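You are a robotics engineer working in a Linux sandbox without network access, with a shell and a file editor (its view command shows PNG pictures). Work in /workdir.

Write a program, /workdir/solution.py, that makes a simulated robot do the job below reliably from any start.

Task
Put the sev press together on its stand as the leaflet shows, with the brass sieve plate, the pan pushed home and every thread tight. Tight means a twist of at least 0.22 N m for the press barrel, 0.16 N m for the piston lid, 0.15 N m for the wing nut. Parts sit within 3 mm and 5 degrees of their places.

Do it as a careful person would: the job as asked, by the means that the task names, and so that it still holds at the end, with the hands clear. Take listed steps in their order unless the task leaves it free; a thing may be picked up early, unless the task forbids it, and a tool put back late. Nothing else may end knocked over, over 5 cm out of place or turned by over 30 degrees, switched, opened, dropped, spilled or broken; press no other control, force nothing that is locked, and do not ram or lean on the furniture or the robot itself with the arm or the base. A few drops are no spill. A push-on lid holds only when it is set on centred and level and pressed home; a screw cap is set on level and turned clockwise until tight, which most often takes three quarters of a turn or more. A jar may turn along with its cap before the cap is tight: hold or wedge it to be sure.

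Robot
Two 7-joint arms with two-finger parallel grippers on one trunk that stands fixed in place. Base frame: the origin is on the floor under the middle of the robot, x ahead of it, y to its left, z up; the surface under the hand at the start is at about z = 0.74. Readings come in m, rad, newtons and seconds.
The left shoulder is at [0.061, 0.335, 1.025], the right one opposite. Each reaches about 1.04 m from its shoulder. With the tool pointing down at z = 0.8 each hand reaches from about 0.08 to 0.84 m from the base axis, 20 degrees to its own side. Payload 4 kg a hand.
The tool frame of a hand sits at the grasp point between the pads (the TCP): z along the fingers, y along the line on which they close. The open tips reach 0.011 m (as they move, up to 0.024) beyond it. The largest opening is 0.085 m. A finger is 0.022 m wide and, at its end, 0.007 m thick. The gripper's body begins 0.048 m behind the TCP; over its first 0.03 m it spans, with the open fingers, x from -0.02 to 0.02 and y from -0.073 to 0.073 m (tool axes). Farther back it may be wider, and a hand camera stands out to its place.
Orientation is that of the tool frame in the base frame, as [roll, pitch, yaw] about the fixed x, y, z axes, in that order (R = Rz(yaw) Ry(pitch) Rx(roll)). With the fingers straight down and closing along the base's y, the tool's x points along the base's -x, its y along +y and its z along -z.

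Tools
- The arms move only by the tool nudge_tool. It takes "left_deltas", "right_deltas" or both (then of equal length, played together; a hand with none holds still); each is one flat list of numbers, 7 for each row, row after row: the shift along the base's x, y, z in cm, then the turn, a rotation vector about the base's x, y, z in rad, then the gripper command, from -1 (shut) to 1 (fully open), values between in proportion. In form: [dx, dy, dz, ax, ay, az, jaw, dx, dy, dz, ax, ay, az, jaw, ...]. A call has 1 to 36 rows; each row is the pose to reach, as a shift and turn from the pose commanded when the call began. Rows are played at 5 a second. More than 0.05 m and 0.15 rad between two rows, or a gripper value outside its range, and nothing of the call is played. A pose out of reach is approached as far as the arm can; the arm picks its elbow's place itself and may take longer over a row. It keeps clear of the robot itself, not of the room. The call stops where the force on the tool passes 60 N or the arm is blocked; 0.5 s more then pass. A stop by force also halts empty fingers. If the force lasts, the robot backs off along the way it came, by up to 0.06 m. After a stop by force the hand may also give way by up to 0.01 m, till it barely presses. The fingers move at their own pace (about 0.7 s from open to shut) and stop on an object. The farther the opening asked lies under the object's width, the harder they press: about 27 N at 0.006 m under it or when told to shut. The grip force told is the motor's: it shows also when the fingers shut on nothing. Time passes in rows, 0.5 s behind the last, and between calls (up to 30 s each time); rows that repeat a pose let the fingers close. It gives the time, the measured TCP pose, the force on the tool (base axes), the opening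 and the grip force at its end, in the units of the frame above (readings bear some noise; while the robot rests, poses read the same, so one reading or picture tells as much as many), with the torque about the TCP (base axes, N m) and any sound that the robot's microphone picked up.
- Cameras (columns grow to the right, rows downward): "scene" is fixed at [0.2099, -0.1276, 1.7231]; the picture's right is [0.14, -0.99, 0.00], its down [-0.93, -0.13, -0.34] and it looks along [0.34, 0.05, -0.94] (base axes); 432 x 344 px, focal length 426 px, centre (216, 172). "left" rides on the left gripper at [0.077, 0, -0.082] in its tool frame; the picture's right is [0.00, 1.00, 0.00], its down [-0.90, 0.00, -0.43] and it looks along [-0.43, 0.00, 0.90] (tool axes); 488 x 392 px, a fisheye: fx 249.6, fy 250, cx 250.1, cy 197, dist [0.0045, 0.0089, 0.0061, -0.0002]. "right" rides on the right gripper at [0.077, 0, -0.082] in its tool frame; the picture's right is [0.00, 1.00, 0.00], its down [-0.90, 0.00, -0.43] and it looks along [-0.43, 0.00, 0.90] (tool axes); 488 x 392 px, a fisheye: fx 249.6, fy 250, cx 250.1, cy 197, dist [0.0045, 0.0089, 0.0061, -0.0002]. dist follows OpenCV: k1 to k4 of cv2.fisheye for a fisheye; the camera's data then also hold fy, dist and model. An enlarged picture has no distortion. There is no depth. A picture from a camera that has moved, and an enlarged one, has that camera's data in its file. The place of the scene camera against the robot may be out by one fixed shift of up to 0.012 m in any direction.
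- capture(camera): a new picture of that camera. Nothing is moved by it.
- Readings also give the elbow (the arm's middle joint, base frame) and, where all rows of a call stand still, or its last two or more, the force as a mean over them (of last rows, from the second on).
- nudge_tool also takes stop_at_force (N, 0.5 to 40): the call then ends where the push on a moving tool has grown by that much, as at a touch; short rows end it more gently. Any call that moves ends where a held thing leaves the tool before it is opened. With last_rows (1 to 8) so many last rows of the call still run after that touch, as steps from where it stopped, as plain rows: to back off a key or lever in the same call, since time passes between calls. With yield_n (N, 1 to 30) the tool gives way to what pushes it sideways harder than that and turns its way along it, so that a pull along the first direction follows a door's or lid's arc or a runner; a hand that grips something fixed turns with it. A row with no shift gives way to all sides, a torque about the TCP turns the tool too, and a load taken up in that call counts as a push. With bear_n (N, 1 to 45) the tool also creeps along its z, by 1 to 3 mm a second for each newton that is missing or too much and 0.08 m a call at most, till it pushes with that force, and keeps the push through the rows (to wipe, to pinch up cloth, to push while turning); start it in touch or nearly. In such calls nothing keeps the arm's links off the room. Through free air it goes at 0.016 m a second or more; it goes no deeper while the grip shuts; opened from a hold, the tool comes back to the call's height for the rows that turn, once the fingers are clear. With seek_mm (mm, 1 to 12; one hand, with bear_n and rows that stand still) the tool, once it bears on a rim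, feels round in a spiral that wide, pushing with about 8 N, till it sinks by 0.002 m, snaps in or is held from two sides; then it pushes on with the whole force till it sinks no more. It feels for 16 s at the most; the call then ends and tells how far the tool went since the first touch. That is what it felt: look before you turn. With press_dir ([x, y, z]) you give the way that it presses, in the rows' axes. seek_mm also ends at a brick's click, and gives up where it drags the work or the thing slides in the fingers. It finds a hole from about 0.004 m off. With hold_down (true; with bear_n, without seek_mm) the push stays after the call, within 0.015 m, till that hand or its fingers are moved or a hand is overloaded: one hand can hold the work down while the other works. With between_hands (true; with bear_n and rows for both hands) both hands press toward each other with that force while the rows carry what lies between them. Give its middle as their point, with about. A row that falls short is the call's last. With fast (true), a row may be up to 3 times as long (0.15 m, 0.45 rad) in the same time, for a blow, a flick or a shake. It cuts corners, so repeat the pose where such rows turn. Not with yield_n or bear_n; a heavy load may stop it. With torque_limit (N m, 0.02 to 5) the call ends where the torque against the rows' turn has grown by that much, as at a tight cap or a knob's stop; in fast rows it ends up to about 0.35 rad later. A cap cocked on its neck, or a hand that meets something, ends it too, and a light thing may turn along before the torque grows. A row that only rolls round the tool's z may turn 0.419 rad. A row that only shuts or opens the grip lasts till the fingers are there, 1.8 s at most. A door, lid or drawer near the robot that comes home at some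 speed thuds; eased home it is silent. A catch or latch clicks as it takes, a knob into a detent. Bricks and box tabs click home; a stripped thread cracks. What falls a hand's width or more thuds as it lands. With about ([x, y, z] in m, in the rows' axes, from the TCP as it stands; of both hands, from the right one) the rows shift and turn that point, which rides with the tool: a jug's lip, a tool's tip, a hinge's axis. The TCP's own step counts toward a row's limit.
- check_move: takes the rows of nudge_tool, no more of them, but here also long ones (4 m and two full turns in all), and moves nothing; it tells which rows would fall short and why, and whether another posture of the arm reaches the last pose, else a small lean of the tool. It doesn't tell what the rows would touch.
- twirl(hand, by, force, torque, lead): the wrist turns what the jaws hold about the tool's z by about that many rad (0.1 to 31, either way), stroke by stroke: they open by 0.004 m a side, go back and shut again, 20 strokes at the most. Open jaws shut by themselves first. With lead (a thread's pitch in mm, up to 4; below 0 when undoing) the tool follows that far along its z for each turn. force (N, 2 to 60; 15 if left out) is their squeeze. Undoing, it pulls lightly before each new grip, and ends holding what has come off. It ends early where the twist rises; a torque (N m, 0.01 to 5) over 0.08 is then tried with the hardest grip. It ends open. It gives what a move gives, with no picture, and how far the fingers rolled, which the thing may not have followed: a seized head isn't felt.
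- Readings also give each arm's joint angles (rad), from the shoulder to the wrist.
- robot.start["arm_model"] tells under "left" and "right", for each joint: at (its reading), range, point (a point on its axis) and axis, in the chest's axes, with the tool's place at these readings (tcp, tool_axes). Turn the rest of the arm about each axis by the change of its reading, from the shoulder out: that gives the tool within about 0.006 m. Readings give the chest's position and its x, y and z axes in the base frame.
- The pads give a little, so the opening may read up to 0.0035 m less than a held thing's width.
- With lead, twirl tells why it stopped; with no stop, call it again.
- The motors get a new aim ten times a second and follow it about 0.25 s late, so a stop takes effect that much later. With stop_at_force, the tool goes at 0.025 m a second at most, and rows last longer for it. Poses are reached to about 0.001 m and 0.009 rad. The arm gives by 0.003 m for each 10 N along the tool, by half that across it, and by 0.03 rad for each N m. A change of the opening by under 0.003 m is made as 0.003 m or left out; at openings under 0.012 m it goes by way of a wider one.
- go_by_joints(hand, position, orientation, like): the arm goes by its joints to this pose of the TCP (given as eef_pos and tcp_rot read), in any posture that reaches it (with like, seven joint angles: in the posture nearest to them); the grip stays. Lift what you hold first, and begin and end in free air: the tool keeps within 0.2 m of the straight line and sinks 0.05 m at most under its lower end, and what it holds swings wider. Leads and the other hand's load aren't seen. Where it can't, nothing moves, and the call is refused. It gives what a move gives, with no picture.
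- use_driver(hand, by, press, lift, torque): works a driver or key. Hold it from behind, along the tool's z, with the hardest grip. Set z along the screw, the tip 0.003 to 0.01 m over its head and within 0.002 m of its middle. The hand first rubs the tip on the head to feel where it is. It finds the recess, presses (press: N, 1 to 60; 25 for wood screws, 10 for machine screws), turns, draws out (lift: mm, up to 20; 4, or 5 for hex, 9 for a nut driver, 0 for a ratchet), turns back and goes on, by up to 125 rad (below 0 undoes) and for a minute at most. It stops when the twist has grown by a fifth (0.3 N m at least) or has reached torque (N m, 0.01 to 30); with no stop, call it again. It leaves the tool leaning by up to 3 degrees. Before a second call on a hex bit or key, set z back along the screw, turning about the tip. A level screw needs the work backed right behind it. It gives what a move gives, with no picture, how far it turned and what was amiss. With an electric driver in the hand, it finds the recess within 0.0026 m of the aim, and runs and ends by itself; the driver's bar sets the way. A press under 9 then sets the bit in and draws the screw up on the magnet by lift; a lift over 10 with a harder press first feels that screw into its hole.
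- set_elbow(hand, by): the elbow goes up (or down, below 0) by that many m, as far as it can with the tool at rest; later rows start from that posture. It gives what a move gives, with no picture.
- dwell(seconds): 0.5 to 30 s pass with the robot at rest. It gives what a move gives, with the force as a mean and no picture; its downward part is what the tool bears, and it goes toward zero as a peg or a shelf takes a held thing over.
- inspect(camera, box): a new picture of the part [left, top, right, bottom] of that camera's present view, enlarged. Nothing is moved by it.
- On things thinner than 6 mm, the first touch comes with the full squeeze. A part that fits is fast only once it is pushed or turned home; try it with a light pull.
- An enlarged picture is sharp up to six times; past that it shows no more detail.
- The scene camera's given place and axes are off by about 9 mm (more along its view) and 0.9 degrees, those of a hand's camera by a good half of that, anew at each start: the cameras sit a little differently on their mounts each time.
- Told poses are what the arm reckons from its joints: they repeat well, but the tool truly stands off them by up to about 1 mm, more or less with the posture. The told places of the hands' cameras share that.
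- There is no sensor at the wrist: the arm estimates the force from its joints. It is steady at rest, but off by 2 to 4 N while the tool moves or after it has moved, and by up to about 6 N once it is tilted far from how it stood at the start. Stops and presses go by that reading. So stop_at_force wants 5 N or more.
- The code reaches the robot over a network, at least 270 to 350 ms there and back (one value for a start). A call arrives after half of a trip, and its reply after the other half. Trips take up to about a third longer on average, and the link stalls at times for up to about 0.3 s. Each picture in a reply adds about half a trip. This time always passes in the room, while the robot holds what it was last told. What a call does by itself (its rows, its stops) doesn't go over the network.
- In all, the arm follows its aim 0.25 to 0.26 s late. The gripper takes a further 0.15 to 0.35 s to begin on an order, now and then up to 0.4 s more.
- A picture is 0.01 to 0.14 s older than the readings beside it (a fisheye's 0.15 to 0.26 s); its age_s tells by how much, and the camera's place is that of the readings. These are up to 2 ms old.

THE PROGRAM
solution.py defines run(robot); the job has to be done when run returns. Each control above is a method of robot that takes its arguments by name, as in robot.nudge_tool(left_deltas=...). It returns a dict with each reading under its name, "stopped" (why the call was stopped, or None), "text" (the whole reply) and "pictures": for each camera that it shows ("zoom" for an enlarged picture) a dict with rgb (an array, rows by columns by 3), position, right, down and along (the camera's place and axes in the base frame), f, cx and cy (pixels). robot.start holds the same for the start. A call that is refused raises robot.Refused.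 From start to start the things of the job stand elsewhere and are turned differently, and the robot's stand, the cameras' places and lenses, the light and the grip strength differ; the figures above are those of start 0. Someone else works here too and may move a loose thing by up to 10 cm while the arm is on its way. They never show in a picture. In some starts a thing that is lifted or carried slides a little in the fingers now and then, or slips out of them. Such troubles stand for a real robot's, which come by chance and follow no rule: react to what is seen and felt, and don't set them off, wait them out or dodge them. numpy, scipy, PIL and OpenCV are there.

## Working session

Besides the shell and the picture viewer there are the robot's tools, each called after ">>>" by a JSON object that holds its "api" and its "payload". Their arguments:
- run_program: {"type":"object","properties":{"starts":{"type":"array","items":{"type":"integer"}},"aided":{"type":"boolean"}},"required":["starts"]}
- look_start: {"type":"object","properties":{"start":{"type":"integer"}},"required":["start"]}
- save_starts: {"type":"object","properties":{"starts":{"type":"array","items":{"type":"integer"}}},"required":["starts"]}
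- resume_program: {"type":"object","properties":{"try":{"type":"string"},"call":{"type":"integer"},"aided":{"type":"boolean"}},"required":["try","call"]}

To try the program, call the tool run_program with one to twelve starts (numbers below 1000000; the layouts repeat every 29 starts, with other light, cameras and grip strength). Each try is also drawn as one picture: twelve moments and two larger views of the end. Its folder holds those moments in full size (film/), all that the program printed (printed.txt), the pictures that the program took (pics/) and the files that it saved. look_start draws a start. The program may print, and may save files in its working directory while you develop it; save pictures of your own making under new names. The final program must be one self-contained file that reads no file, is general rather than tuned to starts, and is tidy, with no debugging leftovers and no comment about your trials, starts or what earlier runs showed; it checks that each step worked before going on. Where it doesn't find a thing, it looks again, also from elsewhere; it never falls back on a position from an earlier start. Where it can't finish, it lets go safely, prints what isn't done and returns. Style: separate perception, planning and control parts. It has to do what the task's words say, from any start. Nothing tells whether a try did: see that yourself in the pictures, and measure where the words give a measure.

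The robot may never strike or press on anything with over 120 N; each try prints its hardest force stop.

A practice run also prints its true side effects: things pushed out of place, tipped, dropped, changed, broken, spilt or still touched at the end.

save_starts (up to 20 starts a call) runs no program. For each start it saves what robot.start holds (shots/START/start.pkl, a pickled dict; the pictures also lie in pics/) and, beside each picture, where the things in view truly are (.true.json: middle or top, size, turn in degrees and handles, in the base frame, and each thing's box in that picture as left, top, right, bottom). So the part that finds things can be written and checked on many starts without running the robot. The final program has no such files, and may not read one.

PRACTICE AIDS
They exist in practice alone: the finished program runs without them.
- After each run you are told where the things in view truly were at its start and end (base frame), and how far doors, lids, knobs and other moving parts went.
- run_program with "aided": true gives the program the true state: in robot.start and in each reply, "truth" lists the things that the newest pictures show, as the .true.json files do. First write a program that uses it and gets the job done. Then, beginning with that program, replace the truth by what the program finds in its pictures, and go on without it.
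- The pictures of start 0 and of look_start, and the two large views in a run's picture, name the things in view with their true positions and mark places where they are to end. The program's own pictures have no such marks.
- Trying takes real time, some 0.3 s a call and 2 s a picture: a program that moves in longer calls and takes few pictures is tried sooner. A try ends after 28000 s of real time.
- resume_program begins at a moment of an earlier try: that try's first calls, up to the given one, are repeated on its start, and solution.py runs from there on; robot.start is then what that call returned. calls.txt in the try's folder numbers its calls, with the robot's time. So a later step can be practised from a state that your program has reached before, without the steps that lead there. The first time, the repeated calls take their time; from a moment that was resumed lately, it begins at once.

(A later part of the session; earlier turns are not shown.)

View /workdir/v/a.png

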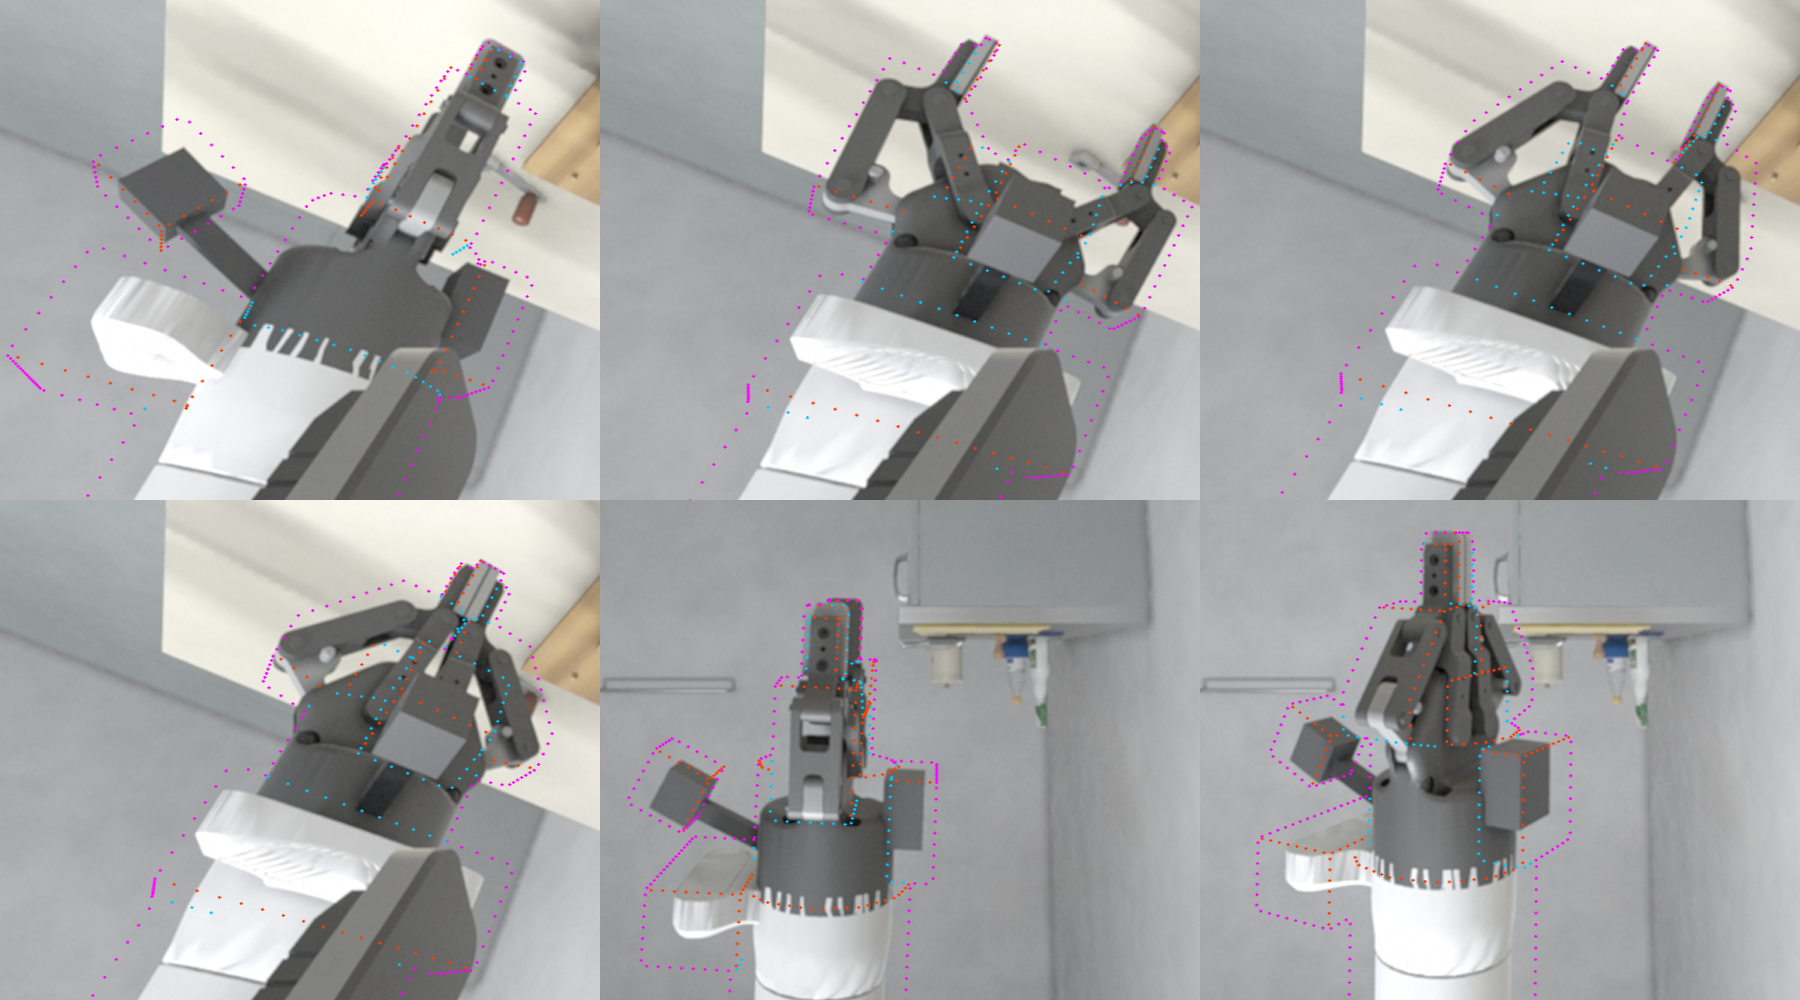

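```bash
cd /workdir && ls && cat src/a_geometry.py src/a_things.py src/b_view.py
```

```text
__pycache__
cal0.pkl
dev.py
lst.py
m1.py
m2.py
m3.py
m4.py
measure.py
mont.py
pics
runs
shots
solution.py
src
start0
truth.py
v
"""Assembles the sev press: pan, cup, sieve plate, barrel, lid, crank and wing nut on the stand.

The file has five parts: geometry (shapes of the things and the hand), perception (poses from
pictures), planning (reach, clearance, grasps), control (arm moves) and the job itself.
Poses are 4 x 4 matrices in the base frame. Shapes are written in mm; all else is in m.
"""
import functools
import itertools
from dataclasses import dataclass, field

import cv2
import numpy as np
from scipy.spatial.transform import Rotation

# ======================================================================================
# Geometry
# ======================================================================================

MM = 0.001
X, Y, Z = np.eye(3)
BRASS, STEEL, GREEN, RED, WOOD, BLACK, PAPER = range(7)


def unit(v):
    v = np.asarray(v, float)
    return v / np.maximum(np.linalg.norm(v, axis=-1, keepdims=True), 1e-12)


def wrap(angle, period=2 * np.pi):
    return (angle + period / 2) % period - period / 2


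def pose_of(rotation=None, position=(0, 0, 0)):
    pose = np.eye(4)
    if rotation is not None:
        pose[:3, :3] = rotation
    pose[:3, 3] = position
    return pose


def shift(x=0.0, y=0.0, z=0.0):
    return pose_of(position=(x, y, z))


def turn(rotvec, about=(0, 0, 0)):
    rotation = cv2.Rodrigues(np.asarray(rotvec, float))[0]
    return pose_of(rotation, np.asarray(about) - rotation @ about)


def inverse(pose):
    return pose_of(pose[:3, :3].T, -pose[:3, :3].T @ pose[:3, 3])


def apply(pose, points):
    return np.asarray(points) @ pose[:3, :3].T + pose[:3, 3]


def rotvec_between(start, end):
    """The turn, about base axes, that takes one pose's axes to the other's."""
    return Rotation.from_matrix(end[:3, :3] @ start[:3, :3].T).as_rotvec()


def swing(a, b):
    """The shortest turn that takes direction a to direction b."""
    normal = np.cross(a, b)
    return unit(normal) * angle_between(a, b)


def angle_between(a, b):
    return float(np.arctan2(np.linalg.norm(np.cross(a, b)), np.dot(a, b)))


def heading(vector):
    return float(np.arctan2(vector[1], vector[0]))


def level(angle):
    return np.array([np.cos(angle), np.sin(angle), 0.0])


def circle(radius, centre=(0, 0), sides=None):
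    angles = np.linspace(0, 2 * np.pi, sides or (36 if radius > 12 else 20), endpoint=False)
    return np.column_stack([np.cos(angles), np.sin(angles)]) * radius + centre


def rectangle(x, y, corner=0.0):
    centres = [(x[1] - corner, y[1] - corner), (x[0] + corner, y[1] - corner),
               (x[0] + corner, y[0] + corner), (x[1] - corner, y[0] + corner)]
    arc = np.linspace(0, np.pi / 2, 5) if corner else [0.0]
    return np.array([centre + corner * level(k * np.pi / 2 + a)[:2]
                     for k, centre in enumerate(centres) for a in arc])


class Prism:
    """A convex outline (counter-clockwise, mm) drawn out along z, with an optional hole."""

    def __init__(self, outline, z, material, hole=None, rounding=0.4, frame=None):
        self.outline = np.asarray(outline, float) * MM
        self.hole = None if hole is None else np.asarray(hole, float) * MM
        self.z = np.asarray(z, float) * MM
        self.material = material
        self.rounding = rounding * MM
        self.frame = np.eye(4) if frame is None else frame
        caps = np.array([[0, 0, -1, -self.z[0]], [0, 0, 1, self.z[1]]])
        self.planes = self._placed(np.vstack([self._sides(self.outline), caps]))
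        self.hole_planes = None if hole is None else self._placed(self._sides(self.hole))
        self.corners = apply(self.frame, [[*p, z] for z in self.z for p in self.outline])

    @staticmethod
    def _sides(outline):
        along = unit(np.roll(outline, -1, axis=0) - outline)
        normals = np.column_stack([along[:, 1], -along[:, 0], np.zeros(len(along))])
        return np.column_stack([normals, np.sum(normals[:, :2] * outline, axis=1)])

    def _placed(self, planes):
        normals = planes[:, :3] @ self.frame[:3, :3].T
        return np.column_stack([normals, planes[:, 3] + normals @ self.frame[:3, 3]])

    def distance(self, points):
        """A lower bound of each point's distance from the body; negative inside."""
        gap = (points @ self.planes[:, :3].T - self.planes[:, 3]).max(axis=1)
        if self.hole is None:
            return gap
        inner = (points @ self.hole_planes[:, :3].T - self.hole_planes[:, 3]).max(axis=1)
        return np.maximum(gap, -inner)

    def entry(self, eye, rays):
        """How far each ray from the eye runs before it meets the body (inf for a miss)."""
        near, far = self._span(self.planes, eye, rays)
        if self.hole is not None:
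            hole_near, hole_far = self._span(self.hole_planes, eye, rays)
            near = np.where((hole_near <= near) & (near < hole_far), hole_far, near)
        return np.where((near < far) & (far > 0), near, np.inf)

    @staticmethod
    def _span(planes, eye, rays):
        rate = rays @ planes[:, :3].T + 1e-12
        reach = (planes[:, 3] - planes[:, :3] @ eye) / rate
        return (np.where(rate < 0, reach, -np.inf).max(axis=1),
                np.where(rate > 0, reach, np.inf).min(axis=1))

    def edges(self, step):
        """Samples along all edges: point, tangent and the normals of the two faces."""
        rows = []
        heights = self.z[0] + self._spread(self.z[1] - self.z[0], step)
        for outline, sign in ((self.outline, 1), (self.hole, -1)):
            if outline is None:
                continue
            normals = sign * self._sides(outline)[:, :3]
            legs = np.roll(outline, -1, axis=0) - outline
            ends = np.cumsum(np.linalg.norm(legs, axis=1))
            for run in self._spread(ends[-1], step):
                k = np.searchsorted(ends, run)
                along = unit(legs[k])
                point = outline[k] + legs[k] - (ends[k] - run) * along
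                rows += [[*point, z, *along, 0, *normals[k], *cap]
                         for z, cap in zip(self.z, (-Z, Z))]
            if sign > 0:
                rows += [[*point, z, *Z, *normals[k], *normals[k - 1]]
                         for k, point in enumerate(outline) for z in heights]
        rows = np.array(rows).reshape(-1, 4, 3) @ self.frame[:3, :3].T
        rows[:, 0] += self.frame[:3, 3]
        return rows

    @staticmethod
    def _spread(length, step):
        count = int(length / step + 1.0137)
        return (np.arange(count) + 0.5) * length / count


def box(x, y, z, material, **options):
    return Prism(rectangle(sorted(x), sorted(y)), z, material, **options)


def tube(radius, z, material, bore=0.0, centre=(0, 0), **options):
    hole = circle(bore, centre) if bore else None
    return Prism(circle(radius, centre), z, material, hole, **options)


@dataclass
class Edges:
    """Edge samples of a shape that one eye can see, in the shape's frame."""
    points: np.ndarray
    across: np.ndarray
    material: np.ndarray
    outline: np.ndarray
    contour: np.ndarray
    index: np.ndarray

    def take(self, chosen):
        return Edges(*(values[chosen] for values in vars(self).values()))


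class Shape:
    """A rigid union of prisms."""

    def __init__(self, prisms, step=2.0):
        self.prisms = prisms
        self.step = step * MM
        samples, owners = [], []
        for k, prism in enumerate(prisms):
            rows = prism.edges(self.step)
            buried = np.zeros(len(rows), bool)
            for other in prisms[:k] + prisms[k + 1:]:
                for a, b in ((1, -1), (-1, 1)):
                    probe = rows[:, 0] + 0.15 * MM * (a * rows[:, 2] + b * rows[:, 3])
                    buried |= other.distance(probe) < 0
            samples.append(rows[~buried])
            owners += [k] * len(samples[-1])
        self.points, self.tangents, self.face_a, self.face_b = np.vstack(samples).transpose(1, 0, 2)
        self.material = np.array([prism.material for prism in prisms])[owners]
        self.rounding = np.array([prism.rounding for prism in prisms])[owners, None]
        self.corners = np.vstack([prism.corners for prism in prisms])
        self.centre = (self.corners.min(axis=0) + self.corners.max(axis=0)) / 2
        self.radius = np.linalg.norm(self.corners - self.centre, axis=1).max()

    def distance(self, points):
        return np.min([prism.distance(points) for prism in self.prisms], axis=0)

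    def entry(self, eye, rays):
        return np.min([prism.entry(eye, rays) for prism in self.prisms], axis=0)

    def lowest(self, pose):
        return float(apply(pose, self.corners)[:, 2].min())

    def seen_from(self, eye, every=1):
        """The edges that face the eye and that the shape itself does not hide."""
        rays = self.points - eye
        front_a = np.sum(rays * self.face_a, axis=1) < 0
        front_b = np.sum(rays * self.face_b, axis=1) < 0
        bend = np.sum(self.face_a * self.face_b, axis=1)
        index = np.flatnonzero((front_a != front_b) | (front_a & front_b & (bend < 0.7)))[::every]
        contour = (front_a != front_b)[index]
        outward = self.face_a[index] + self.face_b[index]
        across = unit(np.cross(self.tangents[index], rays[index]))
        across *= np.where(np.sum(across * outward, axis=1) < 0, -1, 1)[:, None]
        bulge = np.where(contour[:, None], across, unit(outward))
        points = self.points[index] + self.rounding[index] * (bulge - outward / (1 + bend[index, None]))
        probes = self.points[index] + 0.25 * MM * bulge - eye
        depth = np.linalg.norm(probes, axis=1)
        hit = self.entry(eye, probes / depth[:, None])
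        edges = Edges(points, across, self.material[index], contour & np.isinf(hit), contour, index)
        return edges.take(hit > depth - 0.3 * MM)


def stand_shape():
    prisms = [box((-50, 105), (-70, 70), (3, 7.5), GREEN, rounding=1.2),
              tube(45, (55.7, 66), GREEN, bore=29.4, rounding=0.8),
              box((-48.8, -42.2), (-41.7, 41.7), (7.5, 28.5), GREEN, rounding=1.0)]
    for side in (1, -1):
        prisms += [box((-29.7, 29.7), (side * 42.2, side * 53.7), (7.5, 66), GREEN, rounding=1.2),
                   box((-22.3, 22.3), (side * 36, side * 44), (55.7, 66), GREEN, rounding=1.0)]
        prisms += [box((end * 6.7, end * 14.9), (side * 33, side * 50), (66, 74.1), GREEN, rounding=1.2)
                   for end in (1, -1)]
    return Shape(prisms, 3.0)


def pan_shape():
    inner = rectangle((-48.7, 48.7), (-39.2, 39.2), 7.2)
    return Shape([Prism(rectangle((-50, 50), (-40.5, 40.5), 8.5), (3, 18), STEEL, inner, rounding=0.3),
                  Prism(rectangle((-49, 49), (-39.5, 39.5), 7.5), (0, 3.2), STEEL, rounding=3.0),
                  box((50, 53.4), (-13, 13), (6.4, 42), STEEL)], 2.5)


def cup_shape():
    lugs = [box((side * 27, side * 42.8), (-5.9, 5.9), (10, 17.9), BRASS, rounding=0.6) for side in (1, -1)]
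    return Shape([tube(29.05, (7, 24), BRASS, bore=25.8, rounding=0.8),
                  tube(28.7, (0, 8), BRASS, bore=19)] + lugs)


def lid_shape():
    return Shape([tube(21, (0, 9), STEEL, rounding=1.5),
                  tube(29.7, (5.8, 21.5), BRASS, rounding=1.5),
                  tube(10.1, (21.5, 30.6), BRASS, rounding=0.8),
                  tube(6.1, (30.6, 54.9), STEEL),
                  tube(9, (54.9, 58), STEEL),
                  box((-3.9, 3.9), (-3.9, 3.9), (58, 67.4), STEEL),
                  tube(2.6, (67.4, 79.5), STEEL, rounding=1.0)], 1.5)


def crank_shape():
    hole = rectangle((-4.7, 4.7), (-4.7, 4.7))
    return Shape([box((-9.8, 9.8), (-9.8, 9.8), (0, 11), STEEL, hole=hole),
                  box((9, 69.8), (-6.5, 6.5), (0, 5.2), STEEL),
                  tube(8.7, (8, 38.3), RED, centre=(62, 0), rounding=4.0)], 1.5)


def nut_shape():
    wing = [(7, 2.4), (17, 8.4), (17.8, 20.8), (11.2, 20.8), (7, 12.4)]
    wings = [Prism(wing, (-2, 2), BRASS, frame=turn(Z * side) @ turn(X * np.pi / 2)) for side in (0, np.pi)]
    return Shape([tube(7.6, (0, 11.7), BRASS, bore=3.1, rounding=0.8)] + wings, 1.0)


def tip_reach(opening):
    """How far the fingertips stand beyond the TCP; they swing forward as they close."""
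    return 0.0244 - 0.0572 + np.sqrt(0.0572 ** 2 - (opening / 2 - 0.0051) ** 2)


def pad_prisms(opening):
    half, tip = opening / 2 / MM, tip_reach(opening) / MM
    face = rectangle((-11, 11), (tip - 37.5, tip), 3.0)
    return [Prism(face, sorted((side * half, side * (half + 6.7))), BLACK, frame=turn(X * np.pi / 2), rounding=0.3)
            for side in (1, -1)]


@functools.lru_cache(maxsize=None)
def hand_shape_for(millimetres):
    half, tip = millimetres / 2, tip_reach(millimetres * MM) / MM
    prisms = pad_prisms(millimetres * MM)
    link = [(half + 1, tip - 39), (7, -62), (7, -85), (60 + half / 4, -92 + (42 - half) / 2.2),
            (61 + half / 4, -72 + (42 - half) / 2.2), (half + 33, tip - 38), (half + 14, tip - 36)]
    link = cv2.convexHull(np.float32(link))[:, 0]
    for side in (1, -1):
        prisms += [box((-7.5, 7.5), (side * (half + 6), side * (half + 14)), (tip - 40, tip - 6), BLACK),
                   Prism(link, (-19.5, 19.5), BLACK, frame=turn(Z * side * np.pi / 2) @ turn(X * np.pi / 2))]
    prisms += [box((-20, 20), (-30, 30), (-85, -48), BLACK),
               Prism(circle(39, sides=12), (-140, -78), BLACK),
               Prism(circle(48, sides=12), (-330, -140), BLACK),
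               box((-60, -36), (-26, 26), (-132, -80), BLACK),
               box((36, 84), (-48, 48), (-172, -135), BLACK),
               box((-17, 17), (-17, 17), (-32, 0), BLACK, frame=shift(0.077, 0, -0.079) @ turn(-Y * 0.445))]
    return Shape(prisms, 6.0)


def hand_shape(opening):
    return hand_shape_for(int(round(np.clip(opening, 0, 0.085) / MM)))


# ======================================================================================
# Perception
# ======================================================================================

class Camera:
    """What has been learnt about one camera: its offset on its mount and its colour cast."""

    def __init__(self):
        self.offset = np.eye(4)
        self.gains = np.ones(3, np.float32)


def ramp(values, low, high):
    return np.clip((values - low) / (high - low), 0, 1)


class View:
    """One picture with its camera's pose, its material maps and the things that block it."""

    def __init__(self, picture, camera, blockers=()):
        axes = np.column_stack([picture[name] for name in ("right", "down", "along")])
        self.told = pose_of(Rotation.from_matrix(axes).as_matrix(), picture["position"])
        self.camera = camera
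        self.blockers = list(blockers)
        self.focal = np.array([picture["f"], picture.get("fy", picture["f"])])
        self.middle = np.array([picture["cx"], picture["cy"]]) - 0.5
        self.lens = picture["dist"] if picture.get("model") == "fisheye" else None
        self.raw = picture["rgb"]
        self.size = np.array(self.raw.shape[1::-1])
        self.rgb = self.raw.astype(np.float32) / 255 * camera.gains
        self._cache = {}

    @property
    def pose(self):
        return self.told @ self.camera.offset

    @property
    def eye(self):
        return self.pose[:3, 3]

    def project(self, points):
        local = apply(inverse(self.pose), points)
        if self.lens is None:
            return local[..., :2] / np.maximum(local[..., 2:], 1e-3) * self.focal + self.middle
        spread = np.linalg.norm(local[..., :2], axis=-1, keepdims=True)
        angle = np.arctan2(spread, local[..., 2:])
        bent = angle * (1 + sum(k * angle ** (2 * n + 2) for n, k in enumerate(self.lens)))
        return unit(local[..., :2]) * bent * self.focal + self.middle

    def inside(self, pixels, margin=3):
        within = np.all((pixels >= margin) & (pixels <= self.size - 1 - margin), axis=-1)
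        if self.lens is not None:
            within &= np.linalg.norm(pixels - self.size / 2, axis=-1) < 0.54 * self.size[0]
        return within

    def sees(self, points, others=()):
        """Which points lie in the picture and are not hidden by the hand or by other bodies."""
        visible = self.inside(self.project(points))
        for shape, pose in self.blockers + list(others):
            back = inverse(pose)
            eye = apply(back, self.eye)
            rays = apply(back, points[visible]) - eye
            depth = np.linalg.norm(rays, axis=1)
            visible[visible] = shape.entry(eye, rays / depth[:, None]) > depth - 1.5 * MM
        return visible

    def pixels_per_metre(self, point):
        return self.focal[0] / np.linalg.norm(point - self.eye)

    def share(self, material):
        """How much each pixel's colour looks like the material, from 0 to 1."""
        if material not in self._cache:
            red, green, blue = cv2.split(cv2.GaussianBlur(self.rgb, (0, 0), 0.8) + 0.02)
            yellow = (green - blue) / (green + blue)
            warm = (red - green) / (red + green)
            if material == BRASS:
                share = ramp(yellow, 0.26, 0.38) * ramp(warm, 0.42, 0.34) * ramp(warm, -0.08, -0.02)
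            elif material == GREEN:
                share = ramp(-warm, 0.05, 0.13)
            elif material == RED:
                share = ramp(warm - yellow, 0.10, 0.18)
            elif material == WOOD:
                share = ramp(yellow, 0.05, 0.10) * ramp(yellow, 0.38, 0.26) * ramp(warm, 0.03, 0.08)
            elif material == BLACK:
                share = ramp(red + green + blue, 0.9, 0.6) * ramp(np.hypot(yellow, warm), 0.25, 0.15)
            else:
                share = ramp(np.hypot(yellow, warm), 0.12, 0.07)
            self._cache[material] = share
        return self._cache[material]

    def slopes(self, blur):
        """Brightness and colour gradients at a blur, relative to the local brightness."""
        blur = float(2 ** (np.round(2 * np.log2(max(blur, 1.0))) / 2))
        if ("slopes", blur) not in self._cache:
            mix = np.array([[0.3, 0.55, 0.15], [1.2, -1.2, 0], [0.5, 0.7, -1.2]], np.float32)
            image = cv2.GaussianBlur(self.rgb @ mix.T, (0, 0), blur)
            light = cv2.GaussianBlur(image[..., 0], (0, 0), 2 * blur)[..., None] + 0.1
            gain = 2.5 * np.hypot(blur, 1.0) / 8 / light
            self._cache["slopes", blur] = [cv2.Sobel(image, -1, *d) * gain for d in ((1, 0), (0, 1))]
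        return self._cache["slopes", blur]


def sample(image, pixels):
    pixels = pixels.astype(np.float32)
    return cv2.remap(image, pixels[..., 0], pixels[..., 1], cv2.INTER_LINEAR,
                     borderMode=cv2.BORDER_REPLICATE)


@dataclass
class Matches:
    """Picture edges found beside a shape's edges: how far across each lies and how well it suits."""
    view: View
    edges: Edges
    local: np.ndarray
    across: np.ndarray
    offsets: np.ndarray
    strength: np.ndarray

    def residuals(self, pose, width):
        """Per sample: the remaining gap to the picture's edge, and the weight of that gap."""
        moved = apply(inverse(self.view.pose) @ pose, self.edges.points) - self.local
        gaps = self.offsets - np.sum(moved * self.across, axis=1, keepdims=True)
        likely = self.strength * np.exp(-0.5 * (gaps / width) ** 2)
        total = likely.sum(axis=1)
        weight = total / (total + 0.15) * np.where(self.edges.contour, 1.0, 0.35)
        return (likely * gaps).sum(axis=1) / np.maximum(total, 1e-9), weight

    def jacobian(self, pose, pivot):
        """How the gaps close as the shape shifts and turns about a pivot (base axes)."""
        across = self.across @ self.view.pose[:3, :3].T
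        return np.hstack([across, np.cross(apply(pose, self.edges.points) - pivot, across)])


def match_edges(view, shape, pose, reach, others=(), every=1):
    """Searches the picture across each visible edge of the shape, up to reach on either side."""
    edges = shape.seen_from(apply(inverse(pose), view.eye), every)
    edges = edges.take(view.sees(apply(pose, edges.points), others))
    if len(edges.points) < 4:
        return None
    points, across = apply(pose, edges.points), edges.across @ pose[:3, :3].T
    scale = view.pixels_per_metre(points.mean(axis=0))
    blur = max(1.0, reach * scale / 9)
    count = max(4, int(reach * scale / (0.7 * blur)))
    steps = np.linspace(-1, 1, 2 * count + 1) * max(reach, 3 / scale)
    pixels = view.project(points[:, None] + steps[:, None] * across[:, None])
    along = view.project(points + MM * unit(np.cross(across, points - view.eye))) - pixels[:, count]
    tx, ty = unit(along).T[:, :, None, None]
    gx, gy = (sample(slope, pixels) for slope in view.slopes(blur))
    response = np.sqrt(np.maximum(((gy * tx - gx * ty) ** 2 - (gx * tx + gy * ty) ** 2).sum(axis=2), 0))
    strength = response / (response + 0.15) * (response > 0.04) * view.inside(pixels)
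    for material in np.unique(edges.material):
        rows = edges.material == material
        share = np.pad(sample(view.share(material), pixels[rows]), ((0, 0), (3, 3)), mode="edge")
        inner, outer = share[:, :-6], share[:, 6:]
        step = 0.5 * inner if material == STEEL else np.maximum(inner - outer, 0)
        strength[rows] *= np.where(edges.outline[rows, None], 0.25 + 0.75 * step, 0.5)
    left, middle, right = response[:, :-2], response[:, 1:-1], response[:, 2:]
    peaks = strength[:, 1:-1] * ((middle > left) & (middle >= right))
    between = 0.5 * (left - right) / np.minimum(left - 2 * middle + right, -1e-6)
    offsets = steps[1:-1] + np.clip(between, -0.5, 0.5) * (steps[1] - steps[0])
    best = np.argsort(-peaks, axis=1)[:, :4]
    back = inverse(view.pose)
    return Matches(view, edges, apply(back, points), across @ back[:3, :3].T,
                   np.take_along_axis(offsets, best, 1), np.take_along_axis(peaks, best, 1))


def stepped(pose, step, pivot):
    return shift(*step[:3]) @ turn(step[3:], pivot) @ pose
```

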